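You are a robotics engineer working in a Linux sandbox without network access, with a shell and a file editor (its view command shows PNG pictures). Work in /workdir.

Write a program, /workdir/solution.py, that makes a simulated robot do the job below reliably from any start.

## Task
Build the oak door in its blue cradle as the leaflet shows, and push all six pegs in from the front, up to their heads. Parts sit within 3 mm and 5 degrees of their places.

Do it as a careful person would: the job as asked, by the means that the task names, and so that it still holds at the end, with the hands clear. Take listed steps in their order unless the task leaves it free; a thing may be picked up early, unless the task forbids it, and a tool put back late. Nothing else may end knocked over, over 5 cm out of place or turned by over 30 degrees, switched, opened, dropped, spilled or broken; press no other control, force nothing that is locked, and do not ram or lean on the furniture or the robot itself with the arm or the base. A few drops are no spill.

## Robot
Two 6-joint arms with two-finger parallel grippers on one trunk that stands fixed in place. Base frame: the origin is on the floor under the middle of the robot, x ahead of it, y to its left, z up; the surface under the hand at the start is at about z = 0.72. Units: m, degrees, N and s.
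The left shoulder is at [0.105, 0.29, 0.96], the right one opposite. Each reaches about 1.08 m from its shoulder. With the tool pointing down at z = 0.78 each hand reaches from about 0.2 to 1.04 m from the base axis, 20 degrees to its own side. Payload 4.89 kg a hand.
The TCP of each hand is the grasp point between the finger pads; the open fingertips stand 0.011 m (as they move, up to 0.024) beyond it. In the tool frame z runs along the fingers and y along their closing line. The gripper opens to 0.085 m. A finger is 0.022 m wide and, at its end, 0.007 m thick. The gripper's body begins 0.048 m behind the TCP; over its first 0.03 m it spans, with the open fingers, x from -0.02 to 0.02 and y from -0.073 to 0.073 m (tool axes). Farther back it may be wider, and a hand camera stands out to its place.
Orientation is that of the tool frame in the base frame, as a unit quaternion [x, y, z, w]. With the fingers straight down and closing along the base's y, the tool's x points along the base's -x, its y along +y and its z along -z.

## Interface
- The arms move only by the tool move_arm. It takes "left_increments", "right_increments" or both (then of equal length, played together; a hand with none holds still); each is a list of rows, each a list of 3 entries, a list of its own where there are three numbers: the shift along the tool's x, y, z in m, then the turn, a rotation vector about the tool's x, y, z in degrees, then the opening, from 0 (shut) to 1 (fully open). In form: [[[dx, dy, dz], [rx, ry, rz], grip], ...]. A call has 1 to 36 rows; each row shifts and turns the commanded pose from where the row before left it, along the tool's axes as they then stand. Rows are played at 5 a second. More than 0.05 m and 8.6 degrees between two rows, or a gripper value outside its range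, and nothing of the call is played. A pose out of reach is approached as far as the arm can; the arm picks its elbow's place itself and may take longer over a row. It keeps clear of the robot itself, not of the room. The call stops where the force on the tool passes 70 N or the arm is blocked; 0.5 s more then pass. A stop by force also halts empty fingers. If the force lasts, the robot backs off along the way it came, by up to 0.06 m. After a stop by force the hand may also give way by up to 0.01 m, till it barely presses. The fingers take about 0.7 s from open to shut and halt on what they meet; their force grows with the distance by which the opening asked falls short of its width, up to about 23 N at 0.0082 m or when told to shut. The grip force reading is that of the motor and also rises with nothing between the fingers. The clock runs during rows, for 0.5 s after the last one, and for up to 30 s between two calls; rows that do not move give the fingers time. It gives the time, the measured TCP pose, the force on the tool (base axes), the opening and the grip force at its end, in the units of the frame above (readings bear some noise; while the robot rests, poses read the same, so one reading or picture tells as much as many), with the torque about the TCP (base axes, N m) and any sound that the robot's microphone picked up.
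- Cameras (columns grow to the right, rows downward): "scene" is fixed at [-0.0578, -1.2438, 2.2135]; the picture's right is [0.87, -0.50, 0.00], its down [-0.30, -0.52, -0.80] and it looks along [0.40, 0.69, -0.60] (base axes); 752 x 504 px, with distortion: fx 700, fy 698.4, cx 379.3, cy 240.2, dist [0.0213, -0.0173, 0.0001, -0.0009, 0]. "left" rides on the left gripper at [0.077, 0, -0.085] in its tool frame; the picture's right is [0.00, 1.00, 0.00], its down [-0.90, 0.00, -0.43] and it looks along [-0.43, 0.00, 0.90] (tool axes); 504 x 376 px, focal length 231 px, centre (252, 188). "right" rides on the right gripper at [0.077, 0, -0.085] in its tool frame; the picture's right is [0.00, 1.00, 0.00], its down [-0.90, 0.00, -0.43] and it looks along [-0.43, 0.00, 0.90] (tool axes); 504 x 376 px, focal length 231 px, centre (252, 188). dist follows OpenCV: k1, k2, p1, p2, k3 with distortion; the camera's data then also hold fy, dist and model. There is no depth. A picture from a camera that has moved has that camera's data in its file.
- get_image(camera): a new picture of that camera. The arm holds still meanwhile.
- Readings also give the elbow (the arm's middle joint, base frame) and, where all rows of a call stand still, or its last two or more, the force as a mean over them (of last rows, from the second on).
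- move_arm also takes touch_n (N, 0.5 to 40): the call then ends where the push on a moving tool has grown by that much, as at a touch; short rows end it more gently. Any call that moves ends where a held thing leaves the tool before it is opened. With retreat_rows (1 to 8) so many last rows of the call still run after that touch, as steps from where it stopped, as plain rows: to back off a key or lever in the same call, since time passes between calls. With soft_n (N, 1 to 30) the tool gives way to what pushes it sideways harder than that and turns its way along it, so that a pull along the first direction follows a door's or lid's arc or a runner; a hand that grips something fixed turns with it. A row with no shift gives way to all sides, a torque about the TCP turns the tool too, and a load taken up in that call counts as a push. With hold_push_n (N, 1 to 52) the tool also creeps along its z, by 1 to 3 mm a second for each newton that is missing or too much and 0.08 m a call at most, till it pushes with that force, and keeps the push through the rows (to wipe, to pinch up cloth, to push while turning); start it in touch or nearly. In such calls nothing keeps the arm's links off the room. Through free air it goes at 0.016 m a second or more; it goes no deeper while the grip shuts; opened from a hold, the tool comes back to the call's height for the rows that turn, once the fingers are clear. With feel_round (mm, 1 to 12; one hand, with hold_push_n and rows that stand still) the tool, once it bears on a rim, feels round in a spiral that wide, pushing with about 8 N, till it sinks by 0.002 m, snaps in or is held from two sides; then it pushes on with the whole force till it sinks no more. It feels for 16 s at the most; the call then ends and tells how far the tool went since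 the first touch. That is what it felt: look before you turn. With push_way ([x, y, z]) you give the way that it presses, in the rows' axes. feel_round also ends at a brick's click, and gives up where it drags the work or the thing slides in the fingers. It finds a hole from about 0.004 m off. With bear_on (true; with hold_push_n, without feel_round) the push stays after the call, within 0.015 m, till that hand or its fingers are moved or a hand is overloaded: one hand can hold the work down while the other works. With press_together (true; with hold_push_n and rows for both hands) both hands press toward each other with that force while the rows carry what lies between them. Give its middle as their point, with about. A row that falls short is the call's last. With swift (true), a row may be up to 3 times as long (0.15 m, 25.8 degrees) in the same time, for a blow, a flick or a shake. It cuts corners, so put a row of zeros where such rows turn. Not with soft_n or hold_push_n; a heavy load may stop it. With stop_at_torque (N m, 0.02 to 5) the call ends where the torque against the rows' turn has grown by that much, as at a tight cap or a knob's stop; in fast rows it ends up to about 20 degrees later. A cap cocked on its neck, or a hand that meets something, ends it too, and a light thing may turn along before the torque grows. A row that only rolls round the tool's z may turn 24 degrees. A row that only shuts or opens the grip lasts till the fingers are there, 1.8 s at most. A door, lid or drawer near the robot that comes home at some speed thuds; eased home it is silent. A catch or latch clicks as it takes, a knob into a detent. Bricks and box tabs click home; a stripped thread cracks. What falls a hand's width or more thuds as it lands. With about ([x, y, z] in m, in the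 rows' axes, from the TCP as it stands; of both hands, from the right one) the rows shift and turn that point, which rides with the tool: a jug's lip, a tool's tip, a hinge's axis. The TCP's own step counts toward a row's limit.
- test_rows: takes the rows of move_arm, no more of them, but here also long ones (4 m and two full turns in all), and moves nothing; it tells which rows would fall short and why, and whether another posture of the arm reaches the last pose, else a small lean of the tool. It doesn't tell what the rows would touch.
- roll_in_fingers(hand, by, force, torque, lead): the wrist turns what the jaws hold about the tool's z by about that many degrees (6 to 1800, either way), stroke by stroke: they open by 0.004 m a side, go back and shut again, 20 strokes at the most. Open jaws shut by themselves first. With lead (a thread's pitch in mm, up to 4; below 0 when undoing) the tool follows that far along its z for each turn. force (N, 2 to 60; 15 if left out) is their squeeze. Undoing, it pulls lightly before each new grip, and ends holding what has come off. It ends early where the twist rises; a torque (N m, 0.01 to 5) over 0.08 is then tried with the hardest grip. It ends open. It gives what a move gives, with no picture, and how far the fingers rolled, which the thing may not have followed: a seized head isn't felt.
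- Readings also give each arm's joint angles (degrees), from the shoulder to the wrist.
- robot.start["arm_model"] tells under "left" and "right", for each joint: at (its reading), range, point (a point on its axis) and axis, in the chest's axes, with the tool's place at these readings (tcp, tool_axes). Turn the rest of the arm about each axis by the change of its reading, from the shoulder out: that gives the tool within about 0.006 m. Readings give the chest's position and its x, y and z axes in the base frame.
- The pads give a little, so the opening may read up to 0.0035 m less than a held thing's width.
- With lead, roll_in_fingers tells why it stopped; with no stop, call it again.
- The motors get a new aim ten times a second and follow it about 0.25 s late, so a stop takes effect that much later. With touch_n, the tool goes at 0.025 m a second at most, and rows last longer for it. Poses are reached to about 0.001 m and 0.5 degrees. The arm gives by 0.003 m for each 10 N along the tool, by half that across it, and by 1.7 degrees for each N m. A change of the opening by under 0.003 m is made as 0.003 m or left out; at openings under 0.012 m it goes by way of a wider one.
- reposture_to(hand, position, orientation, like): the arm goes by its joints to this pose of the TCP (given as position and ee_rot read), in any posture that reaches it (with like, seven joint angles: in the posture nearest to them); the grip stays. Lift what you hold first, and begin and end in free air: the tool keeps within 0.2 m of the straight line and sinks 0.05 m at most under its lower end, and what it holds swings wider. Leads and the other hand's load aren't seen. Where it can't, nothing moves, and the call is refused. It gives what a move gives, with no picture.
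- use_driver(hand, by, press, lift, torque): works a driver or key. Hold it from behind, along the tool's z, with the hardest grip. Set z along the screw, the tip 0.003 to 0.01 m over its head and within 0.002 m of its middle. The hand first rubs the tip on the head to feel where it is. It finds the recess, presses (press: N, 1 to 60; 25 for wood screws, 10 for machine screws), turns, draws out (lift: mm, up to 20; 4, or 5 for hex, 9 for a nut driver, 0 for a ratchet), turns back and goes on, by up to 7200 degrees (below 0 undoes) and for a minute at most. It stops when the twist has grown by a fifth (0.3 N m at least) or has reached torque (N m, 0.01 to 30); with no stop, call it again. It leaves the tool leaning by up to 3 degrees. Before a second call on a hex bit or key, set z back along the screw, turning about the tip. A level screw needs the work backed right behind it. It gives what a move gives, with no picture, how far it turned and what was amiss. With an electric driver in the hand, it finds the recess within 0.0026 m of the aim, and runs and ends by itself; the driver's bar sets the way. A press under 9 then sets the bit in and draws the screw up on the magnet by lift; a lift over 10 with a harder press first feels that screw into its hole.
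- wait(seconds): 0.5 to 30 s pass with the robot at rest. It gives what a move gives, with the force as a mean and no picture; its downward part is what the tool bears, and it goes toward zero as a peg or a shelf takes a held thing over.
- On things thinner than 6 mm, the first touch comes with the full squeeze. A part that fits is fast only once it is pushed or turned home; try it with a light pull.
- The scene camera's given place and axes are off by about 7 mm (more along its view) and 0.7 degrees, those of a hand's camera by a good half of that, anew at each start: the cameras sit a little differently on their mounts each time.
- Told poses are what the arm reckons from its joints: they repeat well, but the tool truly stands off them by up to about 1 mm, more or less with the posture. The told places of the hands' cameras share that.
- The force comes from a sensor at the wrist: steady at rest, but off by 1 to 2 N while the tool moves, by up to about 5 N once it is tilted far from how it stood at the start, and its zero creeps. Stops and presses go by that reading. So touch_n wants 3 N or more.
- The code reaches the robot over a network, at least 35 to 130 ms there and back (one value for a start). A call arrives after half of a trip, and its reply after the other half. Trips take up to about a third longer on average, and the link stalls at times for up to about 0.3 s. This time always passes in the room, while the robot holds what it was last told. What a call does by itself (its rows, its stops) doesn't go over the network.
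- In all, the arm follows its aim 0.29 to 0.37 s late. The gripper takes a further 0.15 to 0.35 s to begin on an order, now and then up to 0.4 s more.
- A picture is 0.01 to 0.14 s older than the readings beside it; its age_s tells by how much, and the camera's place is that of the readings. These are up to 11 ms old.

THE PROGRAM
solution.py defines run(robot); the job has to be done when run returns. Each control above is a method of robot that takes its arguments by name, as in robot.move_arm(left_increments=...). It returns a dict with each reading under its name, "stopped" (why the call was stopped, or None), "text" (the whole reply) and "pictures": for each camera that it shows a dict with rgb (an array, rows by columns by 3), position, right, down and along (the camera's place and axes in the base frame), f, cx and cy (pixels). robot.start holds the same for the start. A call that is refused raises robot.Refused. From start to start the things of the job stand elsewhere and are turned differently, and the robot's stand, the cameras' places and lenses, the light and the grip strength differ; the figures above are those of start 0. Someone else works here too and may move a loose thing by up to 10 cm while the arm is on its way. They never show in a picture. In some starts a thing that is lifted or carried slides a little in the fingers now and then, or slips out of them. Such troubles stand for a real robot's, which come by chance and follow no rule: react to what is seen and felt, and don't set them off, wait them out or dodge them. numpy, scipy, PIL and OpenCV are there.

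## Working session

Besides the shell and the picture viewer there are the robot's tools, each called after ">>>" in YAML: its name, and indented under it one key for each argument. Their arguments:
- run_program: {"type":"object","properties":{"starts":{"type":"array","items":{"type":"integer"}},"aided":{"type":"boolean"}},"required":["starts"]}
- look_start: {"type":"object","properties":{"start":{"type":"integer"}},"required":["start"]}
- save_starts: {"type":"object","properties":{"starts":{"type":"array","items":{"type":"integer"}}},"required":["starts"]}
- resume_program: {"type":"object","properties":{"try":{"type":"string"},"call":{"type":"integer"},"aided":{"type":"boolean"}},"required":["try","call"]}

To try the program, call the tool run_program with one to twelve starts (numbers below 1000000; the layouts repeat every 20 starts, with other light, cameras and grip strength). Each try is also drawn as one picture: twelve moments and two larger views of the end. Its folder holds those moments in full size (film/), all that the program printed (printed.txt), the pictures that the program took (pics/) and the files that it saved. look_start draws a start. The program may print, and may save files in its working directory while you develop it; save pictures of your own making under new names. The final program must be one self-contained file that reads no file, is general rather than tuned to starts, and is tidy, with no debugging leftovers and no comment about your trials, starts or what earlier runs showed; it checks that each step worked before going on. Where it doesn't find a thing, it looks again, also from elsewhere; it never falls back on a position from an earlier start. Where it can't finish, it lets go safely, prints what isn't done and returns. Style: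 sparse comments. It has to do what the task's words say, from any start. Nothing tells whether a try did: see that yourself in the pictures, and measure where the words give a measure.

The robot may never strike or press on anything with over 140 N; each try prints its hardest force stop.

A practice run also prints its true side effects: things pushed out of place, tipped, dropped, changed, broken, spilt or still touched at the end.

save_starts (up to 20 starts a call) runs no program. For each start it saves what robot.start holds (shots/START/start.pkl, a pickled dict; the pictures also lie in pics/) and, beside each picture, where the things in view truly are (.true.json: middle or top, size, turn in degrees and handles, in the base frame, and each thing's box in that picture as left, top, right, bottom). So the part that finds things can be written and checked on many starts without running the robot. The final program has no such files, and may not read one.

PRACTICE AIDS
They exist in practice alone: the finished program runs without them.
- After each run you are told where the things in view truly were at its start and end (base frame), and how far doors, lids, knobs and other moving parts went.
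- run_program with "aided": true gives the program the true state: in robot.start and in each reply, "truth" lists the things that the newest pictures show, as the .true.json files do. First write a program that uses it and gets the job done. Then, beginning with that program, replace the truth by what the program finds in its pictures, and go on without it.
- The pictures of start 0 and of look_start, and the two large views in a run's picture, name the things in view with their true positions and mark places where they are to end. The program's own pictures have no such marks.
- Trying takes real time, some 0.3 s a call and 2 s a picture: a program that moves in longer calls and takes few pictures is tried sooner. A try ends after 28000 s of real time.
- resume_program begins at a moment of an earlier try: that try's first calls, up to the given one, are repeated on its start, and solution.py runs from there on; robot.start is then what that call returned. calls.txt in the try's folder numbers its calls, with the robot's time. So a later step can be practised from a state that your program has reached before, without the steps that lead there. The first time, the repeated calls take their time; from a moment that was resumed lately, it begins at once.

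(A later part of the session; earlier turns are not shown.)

View /tmp/z.png

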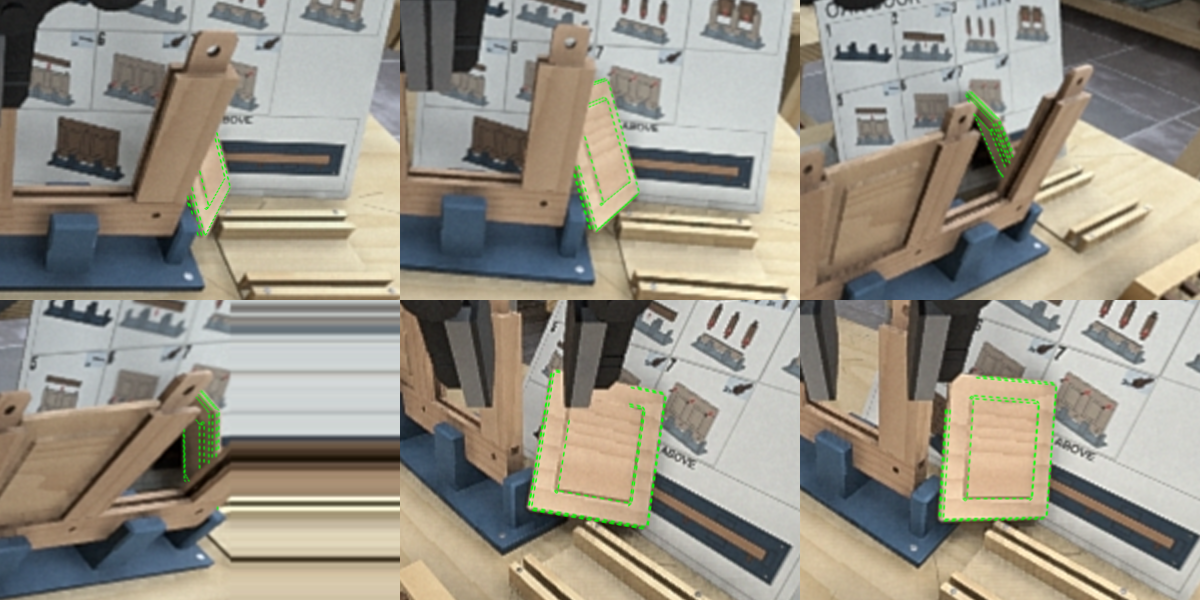

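```bash
cd /workdir; ls; wc -l src/*.py; cat src/h_job.py
```

```text
dev
log.txt
pics
runs
shots
solution.py
src
start0
v
  242 src/a_shapes.py
  175 src/b_arm.py
  208 src/c_vision.py
  131 src/d_hand.py
  212 src/e_find.py
  178 src/f_steps.py
  168 src/g_bench.py
  531 src/h_job.py
 1845 total


# ---------------------------------------------------------------- choosing grips

AROUND = [apply(turn(Z, yaw), X) for yaw in range(0, 360, 45)]
WAYS_OUT = [[48 * Z]] + [[reach * way + 8 * Z, reach * way + 48 * Z] for reach in (15, 40) for way in AROUND]
ATTITUDES = [turn(Z, yaw) @ turn(Y, pitch) @ turn(X, roll)
             for yaw in range(0, 360, 30) for pitch in range(-90, 91, 30) for roll in range(0, 360, 30)]


def ranked(plans):
    return sorted((plan for plan in plans if plan.cost < np.inf), key=lambda plan: plan.cost)


class Planner(Bench):
    def way_out(self, part):
        """The offsets by which a part comes free of what holds it, or None where it is hemmed in."""
        for step in STEPS:
            off = apply(inv(self.cradle.pose), part.pose[:3, 3]) - step.pose[:3, 3]
            inside = norm(np.cross(off, step.out)) < 6 and -4 < off @ step.out < norm(step.way[-1])
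            if inside and step.shape is part.shape:
                return [offset - step.out * (off @ step.out) for offset in step.way[::-1]]
        if self.racked(part):
            return [-38 * X - 2.5 * Z if part.shape is PEG else 48 * Z]
        door = list(self.placed.values())
        for way in sorted(WAYS_OUT, key=lambda way: -min(35, spacing(part.shape, [self.along(way[-1]) @ part.pose], door))):
            offsets = np.linspace(0 * X, way[0], 5)[1:].tolist() + np.linspace(way[0], way[-1], 4).tolist()
            if spacing(part.shape, [self.along(offset) @ part.pose for offset in offsets], self.scene(part)) > -2.5:
                return way
        return None

    def lifting(self, part, tool, width, way):
        """The tool's poses along a way out; it goes higher by as much as the part droops once it is gripped."""
        gripped = tool @ squared(inv(tool) @ part.pose, width)
        droop = max(0, (part.corners() - apply(gripped, part.shape.corners))[:, 2].max() - 3)
        return [self.along(offset) @ tool for offset in way[:-1] + [way[-1] + droop * Z]]

    def effort(self, hand, poses, opening, part):
        """How awkward some tool poses at a part are for a hand; infinite where it can't take them."""
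        qs = [hand.chain.joints(T) for T in poses]
        if any(q is None for q in qs):
            return np.inf
        spheres = hand.spheres(qs, opening)
        room = min(clearance(*spheres, self.obstacles(part)), gap(spheres, hand.other.parked) - 25)
        if room < 0.5:
            return np.inf
        slack = np.minimum(qs - LIMITS[:, 0], LIMITS[:, 1] - qs).min(0)
        across = max(0, -poses[0][1, 3] * hand.chain.mirror[1])
        return max(0, 10 - room) / 4 + np.clip(25 - slack, 0, None).sum() / 8 + across / 300

    def pickings(self, part, plans):
        """Those of some plans by which a part can be taken from where it lies, easiest first."""
        way, found = self.way_out(part), []
        for plan in plans if way else []:
            pose = part.pose @ inv(plan.hold)
            if pose[2, 2] < 0.05:
                poses = [pose, pose @ shift(-STANDOFF * Z)] + self.lifting(part, pose, plan.width, way)
                effort = self.effort(plan.hand, poses, opening_for(part.shape, plan.width), part) + self.doubt()
                found.append(plan._replace(cost=plan.cost + effort))
        return ranked(found)

    def any_plans(self, shape, hands):
        return [Plan(option.cost, hand, option.hold, option.width) for hand in hands for option in any_grips(shape)]

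    def seat(self, step, hold):
        """The tool's pose with the part home, or with the fingers at the door where they cover a peg's shaft."""
        proud = 0
        if step.shape is PEG:
            proud = max(0, apply(inv(hold), box(11, 0, fingertip(10)))[:, 0].max() + 4)
        return self.along(proud * step.out) @ self.goal(step) @ inv(hold) if proud < 10 else None

    def seat_effort(self, hand, part, step, hold, width):
        seat = self.seat(step, hold)
        if seat is None or seat[2, 2] > -0.25:
            return np.inf
        way = [self.along(offset) @ self.goal(step) @ inv(hold) for offset in step.way]
        return self.effort(hand, [seat, seat @ shift(-STANDOFF * Z)] + way, opening_for(part.shape, width), part)

    def open_steps(self, part, steps):
        """The steps that take this part and that no other part is in the way of."""
        others = [other for other in self.loose if other is not part]
        return [step for step in steps if step.shape is part.shape and spacing(
            step.shape, [self.along(share * step.way[-1]) @ self.goal(step) for share in (0, 0.5, 1)], others) > 1]

    def seatings(self, hands, part, steps):
        """The grips with which a part can be brought to a seat, easiest first."""
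        plans = []
        for (rank, step), hand, option in itertools.product(enumerate(steps), hands, GRIPS[part.shape]):
            hold = option.hold @ step.facing
            cost = 10 * rank + option.cost + self.seat_effort(hand, part, step, hold, option.width)
            plans += [Plan(cost, hand, hold @ same, option.width) for same in SYMMETRY[part.shape]]
        return ranked({(p.hand, tuple(p.hold.round(2).flat)): p for p in ranked(plans)[::-1]}.values())

    def meeting(self, part, giving, takings, tries=6):
        """A plan for the taker and a pose of the part at which one hand can pass it to the other, or None."""
        margin = 2 * MARGIN[part.shape]
        middle = apply(self.cradle.pose, (-170, np.clip(-self.cradle.pose[1, 3], -330, 200), 0))

        def spheres(plan):
            balls = hand_balls(round(plan.width + margin))[0]
            centres = [apply(inv(plan.hold), balls[:, :3] - back * Z) for back in (0, 20, STANDOFF)]
            return np.vstack(centres), np.tile(balls[:, 3], 3)

        apart = (t for t in takings if t.hand is not giving.hand and gap(spheres(giving), spheres(t)) > 12)
        for taking in itertools.islice(apart, tries):
            both, options = (giving, taking), []
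            for height, attitude in itertools.product((200, 300), ATTITUDES):
                pose = shift(middle + height * Z) @ attitude
                tools = [pose @ inv(plan.hold) for plan in both]
                if max(tool[2, 2] for tool in tools) > 0.1:
                    continue
                qs = [[plan.hand.chain.joints(tool @ shift(-back * Z)) for back in (0, STANDOFF)]
                      for plan, tool in zip(both, tools)]
                if all(q is not None for q in qs[0] + qs[1]):
                    slack = np.minimum(qs - LIMITS[:, 0], LIMITS[:, 1] - qs).min()
                    options.append((min(slack, 35) - height / 20 - self.doubt(), pose, qs))
            for _, pose, qs in sorted(options, key=lambda option: -option[0])[:30]:
                arms = [plan.hand.spheres(q, plan.width + margin) for plan, q in zip(both, qs)]
                links = [plan.hand.chain.balls(q, ROUGH_HAND[3:]) for plan, q in zip(both, qs)]
                rooms = [clearance(*arm, self.obstacles(part)) for arm in arms]
                rooms += [spacing(part.shape, [pose], self.obstacles(part)), gap(arms[0], links[1]), gap(arms[1], links[0])]
                if min(rooms) > 30:
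                    return taking, pose
        return None

    def resting_place(self, hand, steps):
        """An open place on the table for the held part, if possible one from which it can go straight to its seat."""
        part, options = hand.load, []
        for rest, yaw in itertools.product(QUARTER_TURNS, range(0, 90, 30)):
            attitude = turn(Z, yaw) @ rest
            if (attitude @ inv(hand.hold))[2, 2] < -0.4:
                lo, hi = np.sort(apply(attitude, part.shape.corners), axis=0)[[0, -1]]
                for x, y in itertools.product(np.arange(-302 - lo[0], -60, 45), np.arange(-500 - lo[1], 500 - hi[1], 60)):
                    pose = self.cradle.pose @ shift(x, y, 6 - lo[2]) @ attitude
                    room = spacing(part.shape, [pose], self.scene(part))
                    toppling = 200 + abs(x + 140) + abs(y) / 4 if hi[2] > 30 else 0
                    cost = abs(pose[1, 3]) / 15 - min(room, 100) + toppling + 5 * self.doubt()
                    options += [(cost, pose @ inv(hand.hold))] * int(room > 15)
        opening, held = opening_for(part.shape, hand.width), part.pose
        easy = (T for _, T in sorted(options, key=lambda option: option[0])
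                if self.effort(hand, [T, T @ shift(-STANDOFF * Z), shift(50 * Z) @ T], opening, part) < 6)
        tools, finals = list(itertools.islice(easy, 12)), self.seatings(self.hands, part, steps)
        for tool in tools:
            part.pose = shift(-6 * Z) @ tool @ hand.hold
            if self.pickings(part, finals):
                tools = [tool]
                break
        part.pose = held
        if not tools:
            raise Trouble("there is no room to put the part down")
        return tools[0]

    def lie_of(self, panel):
        """A fallen panel's pose in the cradle's frame, x towards the door and z up, and its length along that x."""
        local = inv(self.cradle.pose) @ panel.pose
        turned = max((T for T in QUARTER_TURNS if abs(T[0, 2]) > 0.5), key=lambda T: (local @ T)[[0, 2], [0, 2]] @ (1, 9))
        return local @ turned, 2 * abs(turned[:3, 0]) @ PANEL.hi

    def easiest(self, part, opening, path):
        """The hand that best takes a path given in the cradle's frame, with its poses, or None."""
        options = [(hand, self.cradle.pose @ np.array(path) @ flip) for hand in self.hands for flip in SYMMETRY[STILE]]
        costs = [self.effort(hand, poses, opening, part) + self.doubt() for hand, poses in options]
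        return options[np.argmin(costs)] if min(costs) < np.inf else None


# ---------------------------------------------------------------- handling parts

LANE = -110


class Handler(Planner):
    def pick(self, part, plan):
        hand, giver = plan.hand, self.holder()
        if not giver:
            self.park(hand.other)
        self.move(hand, part.pose @ inv(plan.hold) @ shift(-STANDOFF * Z), opening_for(part.shape, plan.width))
        before, scene, views = part.pose, self.scene(), [hand.look()]
        if giver:
            views.append(giver.look())
            self.find_in_fingers(giver, views)
        elif part.shape is STILE:
            hand.claim = [hand.chain.joints(part.pose @ inv(plan.hold))]
            views += filter(None, [self.glance(hand.other, part.pose[:3, 3], 0, 38, 330)])
            hand.claim = []
            snap(views, part, scene, lattice((0, 110), 1), part.pose, 0.01)
        snap(views, part, scene, lattice((6, 6), 1), reluctance=0.05)
        fit(views, {part: (1.5, 0.5)}, scene, reaches=COARSE[1:], arm_error=(0.2, 0.04))
        if giver:
            giver.hold = inv(giver.pose) @ part.pose
        if support(views, part, scene)[0] < 0.27 or abs(part.corners() - apply(before, part.shape.corners)).max() > 12:
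            raise Trouble("the part isn't where it was")
        grasp = part.pose @ inv(plan.hold)
        hand.slide(grasp @ shift(-0.75 * STANDOFF * Z), 6)
        hand.aim = between(hand.aim, hand.pose, 0.6)
        hand.slide(grasp, 5, touch_n=8)
        self.take(part, plan)

    def take(self, part, plan):
        """Closes the fingers on a part and lifts it free."""
        hand, giver, opening = plan.hand, self.holder(), plan.hand.opening
        way = self.way_out(part) or WAYS_OUT[0]
        if norm((hand.pose - part.pose @ inv(plan.hold))[:3, 3]) < 4:
            hand.set_opening(0)
        slant = np.sqrt(1.001 - abs(plan.hold[1, :3]).max() ** 2)
        if not -7.5 < hand.width - plan.width < 2 + 14 * slant or hand.width < 6:
            hand.set_opening(opening)
            hand.back_off()
            raise Trouble("the fingers didn't close on the part")
        if giver:
            self.release(giver)
        lifting = self.lifting(part, hand.aim, plan.width, way)
        hand.load, hand.hold = part, squared(inv(hand.pose) @ part.pose, plan.width)
        if giver:
            return self.park(giver)
        self.park(hand.other)
        for pose in lifting:
            if hand.slide(pose, 6, touch_n=20):
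                self.release(hand)
                raise Trouble("the part didn't come free")

    def release(self, hand):
        opening = opening_for(hand.load.shape, hand.width)
        hand.load = None
        hand.set_opening(opening)
        hand.back_off()

    def find_in_fingers(self, hand, views):
        """Searches the ways in which a part can slide between the pads; gives how firmly its pose is then known."""
        part, pads = hand.load, hand.pose @ shift((fingertip(hand.width) - 8) * Z)
        size = norm(part.shape.hi)
        reach, turning, step = (3.5, 25, 0.5) if part.shape is PEG else (30, 12, 2)
        slides = lattice((reach, 0, reach, 0, turning), (step, 1, step, 1, np.degrees(step / size), 1))
        slides[:, [0, 2]] -= np.round(0.6 * reach * pads[2, [0, 2]] / step) * step
        part.pose = hand.pose @ hand.hold
        others = self.scene(part)
        if snap(views, part, others, slides, pads, 0.1) < 0.45 and part.shape is not PEG:
            swung = [Body(part.shape, pads @ turn(Y, angle) @ inv(pads) @ part.pose) for angle in range(-60, 61, 20)]
            scores = [[snap(views, body, others, slides, pads, 0.03) for _ in range(2)][1] for body in swung]
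            if max(scores) > snap(views, part, others, lattice([0])) + 0.05:
                part.pose = swung[np.argmax(scores)].pose
        return firmness((step, 0.7, step, 0.12, np.degrees(1.3 * step / size), 0.12), inv(pads) @ part.pose)

    def carry(self, hand, goal):
        """Takes the load to a pose by a lane in front of the cradle, where it stays within reach if it falls."""
        for tool in (hand.pose, goal) if norm((hand.pose - goal)[:3, 3]) > 90 else ():
            behind = apply(inv(self.cradle.pose), (tool @ hand.hold)[:3, 3])[0] - LANE
            hand.travel(behind > 35 and hand.route(self.along(-behind * X) @ tool, self.obstacles()) or [])
        self.move(hand, goal)

    def hand_over(self, giver, steps):
        """Passes the held part to the other hand, for its seat or for a better grip of this one."""
        part, taker = giver.load, giver.other
        giving, finals = Plan(0, giver, giver.hold, giver.width), self.seatings(self.hands, part, steps)
        found = self.meeting(part, giving, finals, 40)
        if not found:
            options = ranked(self.any_plans(part.shape, [taker]))[:400:3]
            meetings = (self.meeting(part, giving, [option]) for option in options)
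            found = next((m for m in meetings if m and self.meeting(part, m[0], finals)), None)
        if found:
            self.park(taker)
            self.carry(giver, found[1] @ inv(giver.hold))
            self.pick(part, found[0])
        return bool(found)

    def set_down(self, hand, steps=()):
        tool = self.resting_place(hand, steps)
        self.park(hand.other)
        self.move(hand, shift(40 * Z) @ tool)
        hand.slide(tool, 6, touch_n=5)
        hand.slide(shift(-15 * Z) @ hand.aim, 2, touch_n=4)
        self.release(hand)

    def feel_down(self, hand, opening, above, touching):
        self.park(hand.other)
        self.park(hand)
        self.move(hand, above, opening)
        hand.slide(between(above, touching, 0.8), 6)
        if not hand.slide(between(above, touching, 1.25), 2, touch_n=4):
            raise Trouble("the fingertips found nothing to bear on")

    def rake(self, panel):
        """Draws a fallen panel off the cradle by the edge of its raised field; tells whether it could be tried."""
        lie, length = self.lie_of(panel)
        draw = (apply(inv(self.cradle.pose), panel.corners())[:, 0].max() - PLATE_FRONT + 12) / max(lie[0, 0], 0.7)
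        lean = turn(Z, np.degrees(np.arctan2(lie[1, 0], lie[0, 0]))) @ pad_at(35, 0, 1)
        points = apply(lie, [(length / 2 - 10, 0, 40), (length / 2 - 10, 0, 8), (length / 2 - 10 - draw, 0, 7)])
        found = self.easiest(panel, 1, [shift(point) @ lean for point in points])
        drawn = self.along(-draw * X) @ panel.pose
        if not found or spacing(PANEL, [drawn], [part for part in self.loose if part is not panel]) < 0:
            return False
        hand, (above, start, end) = found
        self.feel_down(hand, 0, above, start)
        hand.slide(end @ inv(start) @ hand.aim, 3, touch_n=15)
        self.take_stock()
        return True

    def tip_up(self, panel):
        """Pushes a flat panel against the cradle, tips it up on one pad and takes it; tells whether it could be tried."""
        lie, length = self.lie_of(panel)
        behind = apply(inv(self.cradle.pose), panel.corners())[:, 0].min() - 7
        pivot, (arc, raised) = shift(PLATE_FRONT, np.clip(lie[1, 3], -170, 170), 5.4), tipping_arc(length)
        path = [shift(behind, lie[1, 3], height) @ pad_at(18, 2.5, WIDE) for height in (45, 5.4)]
        found = self.easiest(panel, WIDE, path + [pivot @ T for T in arc])
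        if not found:
            return False
        hand, (above, start, *arc) = found
        self.feel_down(hand, WIDE, above, start)
        level = shift((hand.aim - start)[2, 3] * Z + 0.7 * Z)
        hand.slide(level @ start, 2)
        hand.slide(level @ self.along(25 * X) @ arc[0], 3, touch_n=6)
        short = (hand.aim - arc[0])[:3, 3] @ self.cradle.pose[:3, 0] + 2
        if abs(short) > 4 or lie[0, 0] < 0.98:
            self.take_stock()
            return True
        level = level @ self.along(short * X)
        hand.follow([hand.aim] + [level @ T for T in arc], 4)
        panel.pose = level @ self.cradle.pose @ pivot @ raised @ inv(self.cradle.pose @ lie) @ panel.pose
        self.take(panel, Plan(0, hand, inv(hand.aim) @ panel.pose, 14))
        return True


# ---------------------------------------------------------------- the job

AIMS = [(0, 0), (0, 0), (0, 1.5), (0, -1.5), (1.5, 0), (-1.5, 0)]


class Job(Handler):
    def fetch(self, steps):
        """Picks up a part for one of these steps, if possible with a grip that takes it to its seat."""
        def turn_of(part):
            wanted = [step.shape for step in steps].index(part.shape)
            in_seat = any(norm((part.pose - self.goal(step))[:3, 3]) < 30 for step in steps)
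            return not in_seat, wanted, part.pose[0, 3] - part.pose[1, 3] / 9

        parts = [p for p in self.loose if p.pose[2, 3] > 0 and any(p.shape is step.shape for step in steps)]
        finals = {}
        for part in sorted(parts, key=turn_of):
            finals[part] = self.seatings(self.hands, part, self.open_steps(part, steps))
            for plan in self.pickings(part, finals[part]):
                return self.pick(part, plan)
        for part in sorted(finals, key=lambda part: not finals[part]):
            plans = self.pickings(part, self.any_plans(part.shape, self.hands))
            passable = (plan for plan in plans[:60] if part.shape is not PEG and self.meeting(part, plan, finals[part]))
            for plan in itertools.chain(passable, plans):
                return self.pick(part, plan)
        if not any(self.free_up(part) for part in finals):
            raise Trouble(f"no hand can take a part for the {steps[0].name}")

    def free_up(self, part):
        """Does something about a part that no hand can take as it lies; tells whether there was anything to try."""
        if part.shape is PANEL:
            on_cradle = apply(inv(self.cradle.pose), part.corners())[:, 0].max() > PLATE_FRONT + 2
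            if self.rake(part) if on_cradle else self.tip_up(part):
                return True
        near = {other: spacing(other.shape, [other.pose], [part]) for other in self.loose if other is not part}
        for other in sorted(near, key=near.get):
            if near[other] < 75 and other.shape is not PEG:
                for plan in self.pickings(other, self.any_plans(other.shape, self.hands)):
                    self.pick(other, plan)
                    return True
        return False

    def over(self, hand, step, offset):
        return self.along(offset) @ self.goal(step) @ inv(hand.hold)

    def witness(self, hand, step):
        """This hand's view and the other hand's, which looks along the closing line."""
        part, seat = hand.load, self.seat(step, hand.hold)
        point = part.pose[:3, 3] - (abs(step.out) @ part.shape.hi - 3) * step.out
        sideways = abs(hand.pose[:3, 1] @ self.cradle.pose[:3, 1]) > 0.7
        way = (76 * hand.chain.mirror[1], 22, 200) if sideways else (0, 20, 260)
        hand.claim = [q for q in map(hand.chain.joints, (seat, seat @ shift(-STANDOFF * Z))) if q is not None]
        other = self.glance(hand.other, point, *way, self.scene(part) + [Body(hand_shape(round(hand.width)), hand.pose)])
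        hand.claim = []
        return [hand.look()] + [other] * bool(other)

    def locate(self, hand, views):
        """Measures the held part against the door; tells how far it is from where it was thought to be."""
        part, before = hand.load, hand.load.corners()
        if self.measure(views, part, self.find_in_fingers(hand, views)) < 0.2:
            raise Trouble("the part doesn't show in the fingers")
        turn_right(views, part, self.scene())
        hand.hold = inv(hand.pose) @ part.pose
        return abs(part.corners() - before).max()

    def line_up(self, hand, step):
        if step.shape is PEG:
            return self.line_up_peg(hand, step)
        for _ in range(3):
            self.carry(hand, self.over(hand, step, step.way[0]))
            if self.locate(hand, self.witness(hand, step)) < 5 or not self.can_seat(hand, step):
                break

    def line_up_peg(self, hand, step):
        """A peg shows poorly against the door, so it is measured against the bare table first."""
        peg = hand.load
        across = sorted(range(-160, 161, 40), key=lambda y: abs(y - step.pose[1, 3]))
        tools = [self.cradle.pose @ shift(-180, y, 25) @ inv(hand.hold) for y in across]
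        self.move(hand, next((T for T in tools if self.effort(hand, [T], 20, peg) < 5), tools[0]))
        views = [hand.look()]
        fit(views, {peg: self.find_in_fingers(hand, views)}, self.scene(), arm_error=(0.01, 0.002))
        hand.hold = inv(hand.pose) @ peg.pose
        if self.can_seat(hand, step):
            self.move(hand, self.over(hand, step, step.way[0]))
            view = hand.look()
            self.measure([view])
            hand.hold = inv(hand.pose) @ view.hand.pose @ hand.hold

    def can_seat(self, hand, step):
        return self.seat_effort(hand, hand.load, step, hand.hold, hand.width) < np.inf

    def place(self, hand, step):
        """Lines the held part up by eye and pushes it home; after a miss it backs off and looks again."""
        part = hand.load
        for offset in AIMS:
            self.line_up(hand, step)
            if not self.can_seat(hand, step):
                return
            home = self.insert(hand, step, offset @ np.array([Y, np.cross(step.out, Y)]))
            if home and (step.shape is PEG or self.looks_seated(hand, step)):
                self.release(hand)
                return self.check(step, part, [hand.look() for hand in self.hands])
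            for point in step.way[::-1]:
                pose = self.over(hand, step, point)
                if (pose - hand.pose)[:3, 3] @ self.along(step.out)[:3, 3] > -3:
                    hand.slide(pose, 5, touch_n=20)
        raise Trouble(f"the {step.name} doesn't go in")

    def insert(self, hand, step, aside):
        *way, last = [self.over(hand, step, point + aside) for point in step.way]
        if any(hand.slide(pose, 4, touch_n=6) for pose in way):
            return False
        hand.settle(last, self.along(8 * step.out)[:3, 3], 0.6 if step.shape is PEG else 1)
        seat, out = self.seat(step, hand.hold), self.along(step.out)[:3, 3]

        def short():
            return out @ (hand.pose - seat)[:3, 3] + step.sway

        def push(force):
            return hand.slide(shift(-(short() + 3 + step.sway / 2) * out) @ hand.aim, 2.5, touch_n=force)

        home = 3.5 + 0.6 * step.sway
        push(6)
        if step.shape is PEG and short() > 17:
            return False
        # Each stop leaves the hand where the chamfers have steered it, so a new push goes on from there.
        for force in (10, 13, 13) if short() > home or step.shape is PEG else ():
            if not push(force) or short() < home:
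                break
        if short() > home and step.shape is not PEG:
            hand.play([hand.aim] * 3, hold_push_n=10, feel_round=3, push_way=(-out @ hand.aim[:3, :3]).tolist())
            hand.aim = hand.pose
            push(12)
        return short() < home

    def looks_seated(self, hand, step):
        """Whether the part has come along with the hand, so that it is safe to let go."""
        self.locate(hand, [hand.look(), hand.other.look()])
        return norm((hand.load.pose - self.goal(step))[:3, 3]) < 6

    def check(self, step, part, views):
        """Counts a step as done if its part shows in its seat."""
        part.pose = self.goal(step)
        snap(views, part, self.scene(), np.outer(range(-1, 16), np.r_[step.out, 0, 0, 0]), self.cradle.pose, 0.02)
        if self.measure(views, part, (2, 0.6)) < (IN_SIGHT if step.shape is PEG else 0.25):
            raise Trouble(f"the {step.name} doesn't show in its place")
        turn_right(views, part, self.scene())
        off = (part.corners() - apply(self.goal(step), part.shape.corners)) @ self.cradle.pose[:3, :3]
        if (off @ step.out).max() < (4.5 if step.shape is PANEL else 2) and abs(off).max() < 5:
            self.loose.remove(part)
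            self.placed[step] = part

    def advance(self, steps):
        """Does the next thing that one of these steps needs."""
        hand = self.holder()
        if hand is None:
            return self.fetch(steps)
        part = hand.load
        steps = self.open_steps(part, steps)
        for step in steps:
            effort, same = min(((self.seat_effort(hand, part, step, hand.hold @ same, hand.width), same)
                                for same in SYMMETRY[part.shape]), key=lambda option: option[0])
            if effort < np.inf:
                hand.hold, part.pose = hand.hold @ same, part.pose @ same
                return self.place(hand, step)
        if not (steps and part.shape is not PEG and self.hand_over(hand, steps)):
            self.set_down(hand, steps)

    def due(self):
        """The steps left in the first stage that isn't finished."""
        return next(filter(None, ([step for step in stage if step not in self.placed] for stage in STAGES)), [])

    def build(self):
        for _ in range(90):
            steps, done = self.due(), len(self.placed)
            if not steps:
                return
            try:
                self.advance(steps)
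            except Trouble:
                self.setbacks += 1
                if self.setbacks > 8:
                    raise
                if self.holder() and self.setbacks % 3 == 0:
                    self.set_down(self.holder(), steps)
                if not self.holder():
                    self.take_stock()
            if len(self.placed) > done:
                self.setbacks = 0

    def finish(self):
        """Puts down whatever is held and takes the hands away, as far as that can be done."""
        for action, hand in itertools.product((self.put_away, self.withdraw, self.park), self.hands):
            with suppress(Trouble, self.robot.Refused):
                action(hand)

    def put_away(self, hand):
        if hand.load:
            self.set_down(hand)


def run(robot):
    job = Job(robot)
    try:
        job.survey()
        job.build()
    except (Trouble, robot.Refused) as trouble:
        print("Stopped:", trouble)
    job.finish()
    left = [step.name for step in STEPS if step not in job.placed]
    print("Not done: " + ", ".join(left) if left else "The door is built and all six pegs are in.")
```

```bash
cd /workdir; cat src/g_bench.py; cat src/e_find.py
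```

```text
# ---------------------------------------------------------------- knowing where things are

class Bench:
    """The two hands and what they have seen of the table."""

    def __init__(self, robot):
        self.robot = robot
        self.hands = left, right = Hand(robot, "left"), Hand(robot, "right")
        left.other, right.other = right, left
        self.cradle = Body(CRADLE, shift(800, 0, 720))
        self.loose, self.racks, self.placed = [], [], {}
        self.seen, self.setbacks, self.random = False, 0, np.random.default_rng(0)

    def holder(self):
        return next((hand for hand in self.hands if hand.load), None)

    def doubt(self):
        """A random cost, so that a way that keeps failing isn't chosen every time."""
        return self.random.random() * 2 * max(0, self.setbacks - 1)

    def scene(self, *without):
        return [b for b in [self.cradle] + self.loose + self.racks + list(self.placed.values()) if b not in without]

    def obstacles(self, *without):
        shapes = [TABLE, LEAFLET] + [UNSEEN] * (not self.seen)
        return self.scene(*without) + [Body(shape, self.cradle.pose) for shape in shapes]

    def racked(self, part):
        return any(norm((rack.pose - part.pose)[:3, 3]) < 6 for rack in self.racks)

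    def along(self, offset):
        return shift(self.cradle.pose[:3, :3] @ offset)

    def goal(self, step):
        """Where a step's part belongs, given where its hosts were last seen."""
        offsets = []
        for host in step.hosts:
            nearest = apply(inv(host.pose), step.pose[:3, 3] + step.way[-1]).clip(host.shape.lo, host.shape.hi)
            offsets.append(apply(self.placed[host].pose, nearest) - apply(self.cradle.pose @ host.pose, nearest))
        return shift(np.mean(offsets or [0 * X], 0)) @ self.cradle.pose @ step.pose

    def move(self, hand, goal, opening=None):
        """The fingers may widen on the way, but they narrow only on arrival."""
        hand.opening = max(hand.opening, opening or 0)
        route = hand.route(goal, self.obstacles())
        if route is None and not hand.other.load:
            aside = hand.other.route(hand.other.rest, self.obstacles())
            if aside:
                hand.other.travel(aside)
                route = hand.route(goal, self.obstacles())
        if route is None:
            raise Trouble(f"the {hand.side} hand has no free way")
        hand.travel(route)
        if opening is not None and opening < hand.opening:
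            hand.set_opening(opening)

    def park(self, hand):
        if norm(untwist(inv(hand.rest) @ hand.pose)) > 20:
            self.move(hand, hand.rest)
        if self.seen and hand.opening > 25:
            hand.set_opening(20)

    def glance(self, hand, point, heading, dip, distance, through=()):
        """A view of a point past some bodies from about this direction, or None where the hand can't get to any."""
        obstacles = self.obstacles()

        def usable(goal):
            q = hand.chain.joints(goal)
            eye = (goal @ hand.mount.pose)[:3, 3]
            clear = q is not None and hand.rooms([q], obstacles, berth=20 + 5 * self.setbacks)[0] > 16
            return clear and not hidden(eye, point[None], through)[0]

        goals = (hand.viewpoint(point, *np.add((heading, dip, distance), more)) for more in NUDGES)
        for goal in itertools.islice(filter(usable, goals), 0, 12, 4):
            route = hand.route(goal, obstacles)
            if route is not None:
                hand.travel(route)
                return hand.look()
        return None

    def tour(self, sights, veer=0):
        views = []
        for hand, its in zip(self.hands, sights):
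            self.park(hand.other)
            views += [self.glance(hand, apply(self.cradle.pose, point), heading + veer, *way) for point, heading, *way in its]
        return [view for view in views if view]

    def spot_cradle(self, views):
        search = Search(views, blue, shift(720 * Z), ((400, 1200), 850))
        found = search.candidates(PLATE, UPRIGHT, np.arange(-90, 90, 3), 1)
        if found:
            self.cradle.pose = found[0][1]
        return bool(found)

    def survey(self):
        views = [hand.look(self.robot.start["pictures"][hand.side]) for hand in self.hands]
        mounts = {hand.mount: (4, 0.4) for hand in self.hands}
        self.spot_cradle(views)
        for veer, enough in ((0, 0.5), (20, 0.42), (-20, 0.3)):
            self.cradle.pose = shift(self.cradle.pose[:3, 3])
            views += self.tour(SIGHTS, veer)
            for hand in self.hands:
                align_mount([view for view in views if view.mount is hand.mount])
            self.spot_cradle(views)
            snap(views, self.cradle, [], lattice((40, 14, 0, 0, 0, 6), (2, 2, 1, 1, 1, 0.5)), self.cradle.pose)
            fit(views, {self.cradle: (10, 10, 2, 0.02, 0.02, 3), **mounts}, [], reaches=COARSE + FINE)
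            if support(views, self.cradle, [])[0] > enough:
                break
        else:
            raise Trouble("the cradle isn't in sight")
        search = Search(views, oak, self.cradle.pose, ((-320, 80), (-520, 450)), [self.cradle])
        for count, *kind in STOCK:
            for _ in range(count):
                part = search.find(*kind) or Body(kind[0][0][0], NOWHERE)
                part.shape = PEG if part.shape is PEG_HEAD else part.shape
                search.exclude(part)
                self.loose.append(part)
                if part.shape in RACKS:
                    place = shift((part.pose - self.cradle.pose)[:3, 3]) @ self.cradle.pose
                    self.racks.append(Body(RACKS[part.shape], place))
                    search.known.append(self.racks[-1])
        scene = self.scene()
        max((p for p in self.loose if p.shape is END_RAIL), key=lambda rail: evidence(
            views, Body(CENTRE_RAIL, rail.pose), self.scene(rail)) - evidence(views, rail, scene)).shape = CENTRE_RAIL
        for part in self.loose[:2]:
            snap(views, part, scene, lattice((0, 40), 1), part.pose)
        fit(views, {self.cradle: (1, 1, 1, 0.02, 0.02, 0.2), **dict.fromkeys(self.loose, (2, 0.5)), **mounts}, scene)
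        self.seen = True
        for hand in self.hands:
            hand.brink = apply(self.cradle.pose, -250 * X)[0]
        if any(part.pose[2, 3] < 0 for part in self.loose):
            self.take_stock()

    def measure(self, views, part=None, sigma=None):
        """Fits the door so far, and a part, to some views."""
        loose = {part: sigma} if part else {}
        for step, other in self.placed.items():
            if other.shape is not PEG:
                other.pose, loose[other] = self.cradle.pose @ step.pose, (0.6, 0.8, 0.4, 0.1, 0.4, 0.1)
        fit(views, loose, self.scene(), [self.cradle], COARSE[1:])
        return part and support(views, part, self.scene())[0]

    def withdraw(self, hand):
        if hand.rooms([hand.angles], self.obstacles())[0] < 15:
            hand.back_off()
        rise = self.cradle.pose[2, 3] + 300 - hand.pose[2, 3]
        hand.travel(rise > 20 and hand.route(shift(rise * Z) @ hand.pose, self.obstacles()) or [])

    def take_stock(self):
        """Looks the whole table over and finds again whatever has moved."""
        for action, hand in itertools.product((self.withdraw, self.park), self.hands):
            action(hand)
        self.seen, views, moved = False, [], []
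        for veer in (0, 25) if self.setbacks < 2 else self.random.uniform(-40, 40, 2):
            views += self.tour([near + far for near, far in zip(SIGHTS, WIDER)], veer)
            hunt, missing = Hunt(views, self.cradle.pose), []
            for part in sorted(self.loose, key=lambda part: -norm(part.shape.hi)):
                if support(views, part, self.scene())[0] < (0.25 if self.racked(part) else IN_SIGHT):
                    (moved if hunt.find(part, self.scene(part)) else missing).append(part)
            if not missing:
                break
        self.seen = True
        for part in dict.fromkeys(part for part in moved if part not in missing):
            point = apply(inv(self.cradle.pose), part.pose[:3, 3])
            close = self.tour([[(point, side * heading, 50, 230) for heading in (70, -10)] for side in SIDES])
            polish(views + close, part, self.scene())


# ---------------------------------------------------------------- finding things by their colour

CELL = 4
IN_SIGHT = 0.4


def chroma(view):
    r, g, b = np.log(cv2.GaussianBlur(view.image, (0, 0), 1.0) + 4).transpose(2, 0, 1)
    return r - g, g - b


def blue(view, table):
    red, yellow = chroma(view)
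    return np.clip((-red - yellow - 0.08) / 0.1, 0, 1)


def oak(view, table):
    """How much redder than the table each pixel is."""
    red, yellow = chroma(view)
    hue = red - 0.75 * yellow
    patch = np.c_[np.mgrid[-280:60:10, -500:500:10].reshape(2, -1).T, np.zeros(3400)]
    patch = apply(table, patch)
    column, row = view.project(patch[view.shows(patch, [])]).round().astype(int).T
    wooden = (red + yellow)[row, column] > 0.15
    if wooden.sum() < 20:
        return np.zeros_like(hue)
    plain_hue = np.percentile(hue[row, column][wooden], 40)
    plain_warmth = np.percentile((red + yellow)[row, column][wooden], 40)
    return np.clip((hue - plain_hue - 0.02) / 0.045, 0, 1) * np.clip((red + yellow - plain_warmth + 0.2) / 0.1, 0, 1)


class Search:
    """Looks for resting shapes in the space that all views show in one colour."""

    def __init__(self, views, colour, table, area, known=()):
        self.views, self.table, self.known = views, table, list(known)
        self.grid = np.stack(np.meshgrid(*(np.arange(*span(side), CELL) for side in area), 0), -1)[:, :, 0]
        self.colours = [colour(view, table) for view in views]
        self.free = [1 - view.covered(view.hands + self.known) for view in views]

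    def exclude(self, body):
        self.known.append(body)
        self.free = [free * (1 - view.covered([body])) for view, free in zip(self.views, self.free)]

    def layer(self, height):
        points, sums = apply(self.table, self.grid + height * Z), 0
        for view, colour, free in zip(self.views, self.colours, self.free):
            sums += cv2.remap(np.dstack([colour * free, free]), view.project(points).astype(np.float32), None, 1)
        return (sums[..., 0] / (sums[..., 1] + 0.4)) ** 3

    def candidates(self, shape, rest, yaws, count=3):
        """The likeliest poses, with their scores, of a shape that rests like this at some of these yaws."""
        lo, hi = np.sort(apply(rest, shape.corners), axis=0)[[0, -1]]
        heights = np.linspace(lo[2], hi[2], 9)[[2, 4, 6, 7]]
        filled = np.mean([self.layer(h) for h in heights], 0)
        above = self.layer(hi[2] + 14)
        half = np.maximum((hi - lo)[:2] / 2, CELL)
        size = int((norm(half) + 14) / CELL) + 1
        cells = np.dstack(np.meshgrid(*[np.arange(-size, size + 1) * CELL] * 2))
        scores = []
        for yaw in yaws:
            out = (abs(cells @ turn(Z, yaw)[:2, :2]) - half).max(2)
            inside = np.clip(0.5 - out / CELL, 0, 1)
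            around = np.clip(2 - abs(out - 8) / CELL, 0, 1)
            inside, around = inside / inside.sum(), around / around.sum()
            scores.append(cv2.filter2D(filled, -1, inside - 0.7 * around) - 0.5 * cv2.filter2D(above, -1, inside))
        best, found = np.max(scores, 0), []
        while len(found) < count and best.max() > 0.03:
            cell = np.unravel_index(best.argmax(), best.shape)
            yaw = yaws[np.argmax([score[cell] for score in scores])]
            found.append((best[cell], self.table @ shift(self.grid[cell]) @ turn(Z, yaw) @ rest))
            best[norm(self.grid - self.grid[cell], axis=2) < 25] = -1
        return found

    def find(self, variants, yaws, reach, count=12):
        """The best match among variants (shape, resting pose) that all take up the same space, or None."""
        shape, rest = variants[0]
        trials = []
        for filled, pose in self.candidates(shape, rest, yaws, count):
            body = Body(shape, pose)
            trials.append((snap(self.views, body, self.known, lattice((reach, reach))) + 0.2 * filled, body))
        if not trials:
            return None
        body = max(trials, key=lambda trial: trial[0])[1]
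        fit(self.views, {body: (4, 4, 4, 1, 1, 2)}, self.known, reaches=COARSE[1:], arm_error=(0.1, 0.02))
        body = max((Body(other, body.pose @ inv(rest) @ pose) for other, pose in variants),
                   key=lambda variant: evidence(self.views, variant, self.known))
        return body if support(self.views, body, self.known)[0] > 0.28 else None


class Hunt:
    """Looks for oak parts that may lie anyhow, in the oak that the known bodies don't account for."""

    def __init__(self, views, table):
        self.views, self.table, self.random = views, table, np.random.default_rng(0)
        self.colours = [oak(view, table) for view in views]
        self.votes, self.masks = [], {}

    def covered(self, view, bodies):
        for body in bodies:
            if (view, body, body.pose.tobytes()) not in self.masks:
                self.masks[view, body, body.pose.tobytes()] = view.covered([body]) > 0.3
        return np.any([self.masks[view, body, body.pose.tobytes()] for body in bodies], 0)

    def assume(self, known):
        """Each pixel votes for or against a further part; it abstains where a known body may hide one."""
        self.votes = [colour * ~self.covered(view, view.hands + [b for b in known if b.shape in SYMMETRY])
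                      - (1 - colour) * ~self.covered(view, view.hands + known)
                      for view, colour in zip(self.views, self.colours)]

    def poll(self, points):
        return [cv2.remap(votes, view.project(points).astype(np.float32), None, cv2.INTER_LINEAR)
                for view, votes in zip(self.views, self.votes)]

    def agreement(self, shape, poses):
        """For each pose, the share of the shape's outline that shows as oak less the share that doesn't."""
        points, areas = shape.skin
        points, total = apply(poses, points), 0
        for view, votes in zip(self.views, self.poll(points)):
            sight = ((view.eye() - poses[:, :3, 3])[:, None] @ poses[:, :3, :3])[:, 0]
            total += (votes * abs(sight @ areas.T)).sum(1) / norm(sight, axis=1)
        height = points[..., 2].min(1) - self.table[2, 3]
        unlikely = np.interp(height, (-500, 0, 12, 40, 400), (10, 0, 0.01, 0.3 * (shape is PEG) + 0.03, 0.4))
        return 2 * total / (len(self.views) * norm(areas, axis=1).sum()) - unlikely

    def within(self, points):
        local = apply(inv(self.table), points)
        return (abs(local) < (360, 600, 300)).all(1) & ~LEAFLET.holds(local - 15 * X).astype(bool)

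    def seeds(self):
        """Places that show as unaccounted oak from many sides, the likeliest first."""
        places = []
        for view, votes in zip(self.views, self.votes):
            pixels = self.random.permutation(np.argwhere(votes > 0.5))[:3000, ::-1]
            rays = np.c_[(pixels - view.centre) / view.focal, np.ones(len(pixels))] @ view.camera()[:3, :3].T
            heights = self.table[2, 3] + 3 + 280 * self.random.random((20, len(rays))) ** 3
            found = view.eye() + rays * ((heights - view.eye()[2]) / rays[:, 2])[..., None]
            places.append(found.reshape(-1, 3)[self.within(found.reshape(-1, 3))])
        places = np.vstack(places + [self.table[:3, 3]])
        scores = np.concatenate([sum(np.minimum(votes, 2 * votes) for votes in self.poll(some[None]))[0]
                                 for some in np.array_split(places, len(places) // 30000 + 1)])
        best = places[np.argsort(-scores)[:20000]]
        return best[np.sort(np.unique(best // 8, axis=0, return_index=True)[1])]

    def climb(self, shape, poses, known):
        """Lets many guesses wander towards better agreement, dropping the worst as their steps shrink."""
        size, rounds, probes = norm(shape.hi), 36, self.random.permutation(shape.skin[0])[:50]
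        for i, step in enumerate(np.geomspace(size / 4, 0.5, rounds)):
            tries = max(14, 700 // len(poses))
            twists = self.random.normal(size=(len(poses) * tries, 6)) * np.repeat((step, np.degrees(step / size)), 3)
            twists[:, 3:] *= np.minimum(size / np.hypot(np.roll(shape.hi, 1), np.roll(shape.hi, 2)), 6)
            moves = twist(twists * (self.random.random(twists.shape) < 0.5)).reshape(len(poses), tries, 4, 4)
            moves[:, 0] = np.eye(4)
            moves[:, 1:4] = moves[:, 1:4] @ QUARTER_TURNS[self.random.integers(24, size=(len(poses), 3))]
            trials = (poses[:, None] @ moves).reshape(-1, 4, 4)
            scores = self.agreement(shape, trials) + self.within(trials[:, :3, 3])
            if i > 12:
                depths = -distances(apply(trials, probes).reshape(-1, 3), 0, known).reshape(len(trials), -1)
                scores -= np.clip(depths / 4 - 0.4, 0, 1).mean(1)
            scores = scores.reshape(len(poses), tries)
            order = np.argsort(-scores.max(1))[:max(4, int(200 * 0.87 ** i))]
            poses = trials[order * tries + scores[order].argmax(1)]
        return poses[0]

    def credit(self, body, known):
        """How well the pictures bear a body out; nothing if it shows the wrong colour or rests on nothing."""
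        resting = spacing(body.shape, [body.pose], known + [Body(TABLE, self.table)]) < 6
        plausible = resting and self.agreement(body.shape, body.pose[None])[0] > -0.02
        share, pieces = support(self.views, body, known)
        return plausible * share * pieces / (pieces + 3)

    def find(self, part, known):
        """Moves a part to where it agrees best with the pictures; tells whether they bear that out."""
        self.assume(known)
        places, rivals = self.seeds(), [Body(part.shape, part.pose)]
        polish(self.views, rivals[0], known)
        while len(places) and len(rivals) < (9 if part.shape is PEG else 5):
            guesses = twist(np.c_[np.resize(places, (200, 3)), Rotation.random(200, len(rivals)).as_rotvec(degrees=True)])
            guesses[:10 * (len(rivals) == 1)] = part.pose
            rivals.append(Body(part.shape, self.climb(part.shape, guesses, known)))
            polish(self.views, rivals[-1], known)
            if self.credit(rivals[-1], known) > (0.5 if part.shape is PANEL else 0.6):
                break
            if part.shape is PEG or len(rivals) > 2:
                places = places[norm(places - rivals[-1].pose[:3, 3], axis=1) > 60]
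        rivals = [rival for rival in rivals if self.credit(rival, known) > IN_SIGHT]
        if rivals:
            part.pose = max(rivals, key=lambda rival: evidence(self.views, rival, known)).pose
        return bool(rivals)


def polish(views, part, scene):
    """Lays a roughly known part on the edges seen, and turns it the right way round."""
    reach = np.r_[2, 2, 2, np.degrees(2 / np.hypot(np.roll(part.shape.hi, 1), np.roll(part.shape.hi, 2)))]
    twists = np.random.default_rng(0).normal(size=(4000, 6)) * reach
    twists[0] = 0
    for scale in (1.5, 1, 0.5):
        snap(views, part, scene, scale * twists, part.pose, 0.01)
        turn_right(views, part, scene, 0)
    fit(views, {part: tuple(reach)}, scene, reaches=COARSE[2:], arm_error=(0.3, 0.05))
    turn_right(views, part, scene, 0)


def turn_right(views, part, scene, doubt=0.3):
    """Turns a part over if the pictures show it to be the other way round."""
    others, judge = [body for body in scene if body is not part], hollowness if part.shape in HOLLOWS else evidence
    flips = [np.eye(4)] + HALF_TURNS * (part.shape in (STILE, END_RAIL) or part.shape is PEG and not doubt)
    scores = [judge(views, Body(part.shape, part.pose @ flip), others) for flip in flips]
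    if max(scores) > scores[0] + doubt:
        part.pose = part.pose @ flips[np.argmax(scores)]
```

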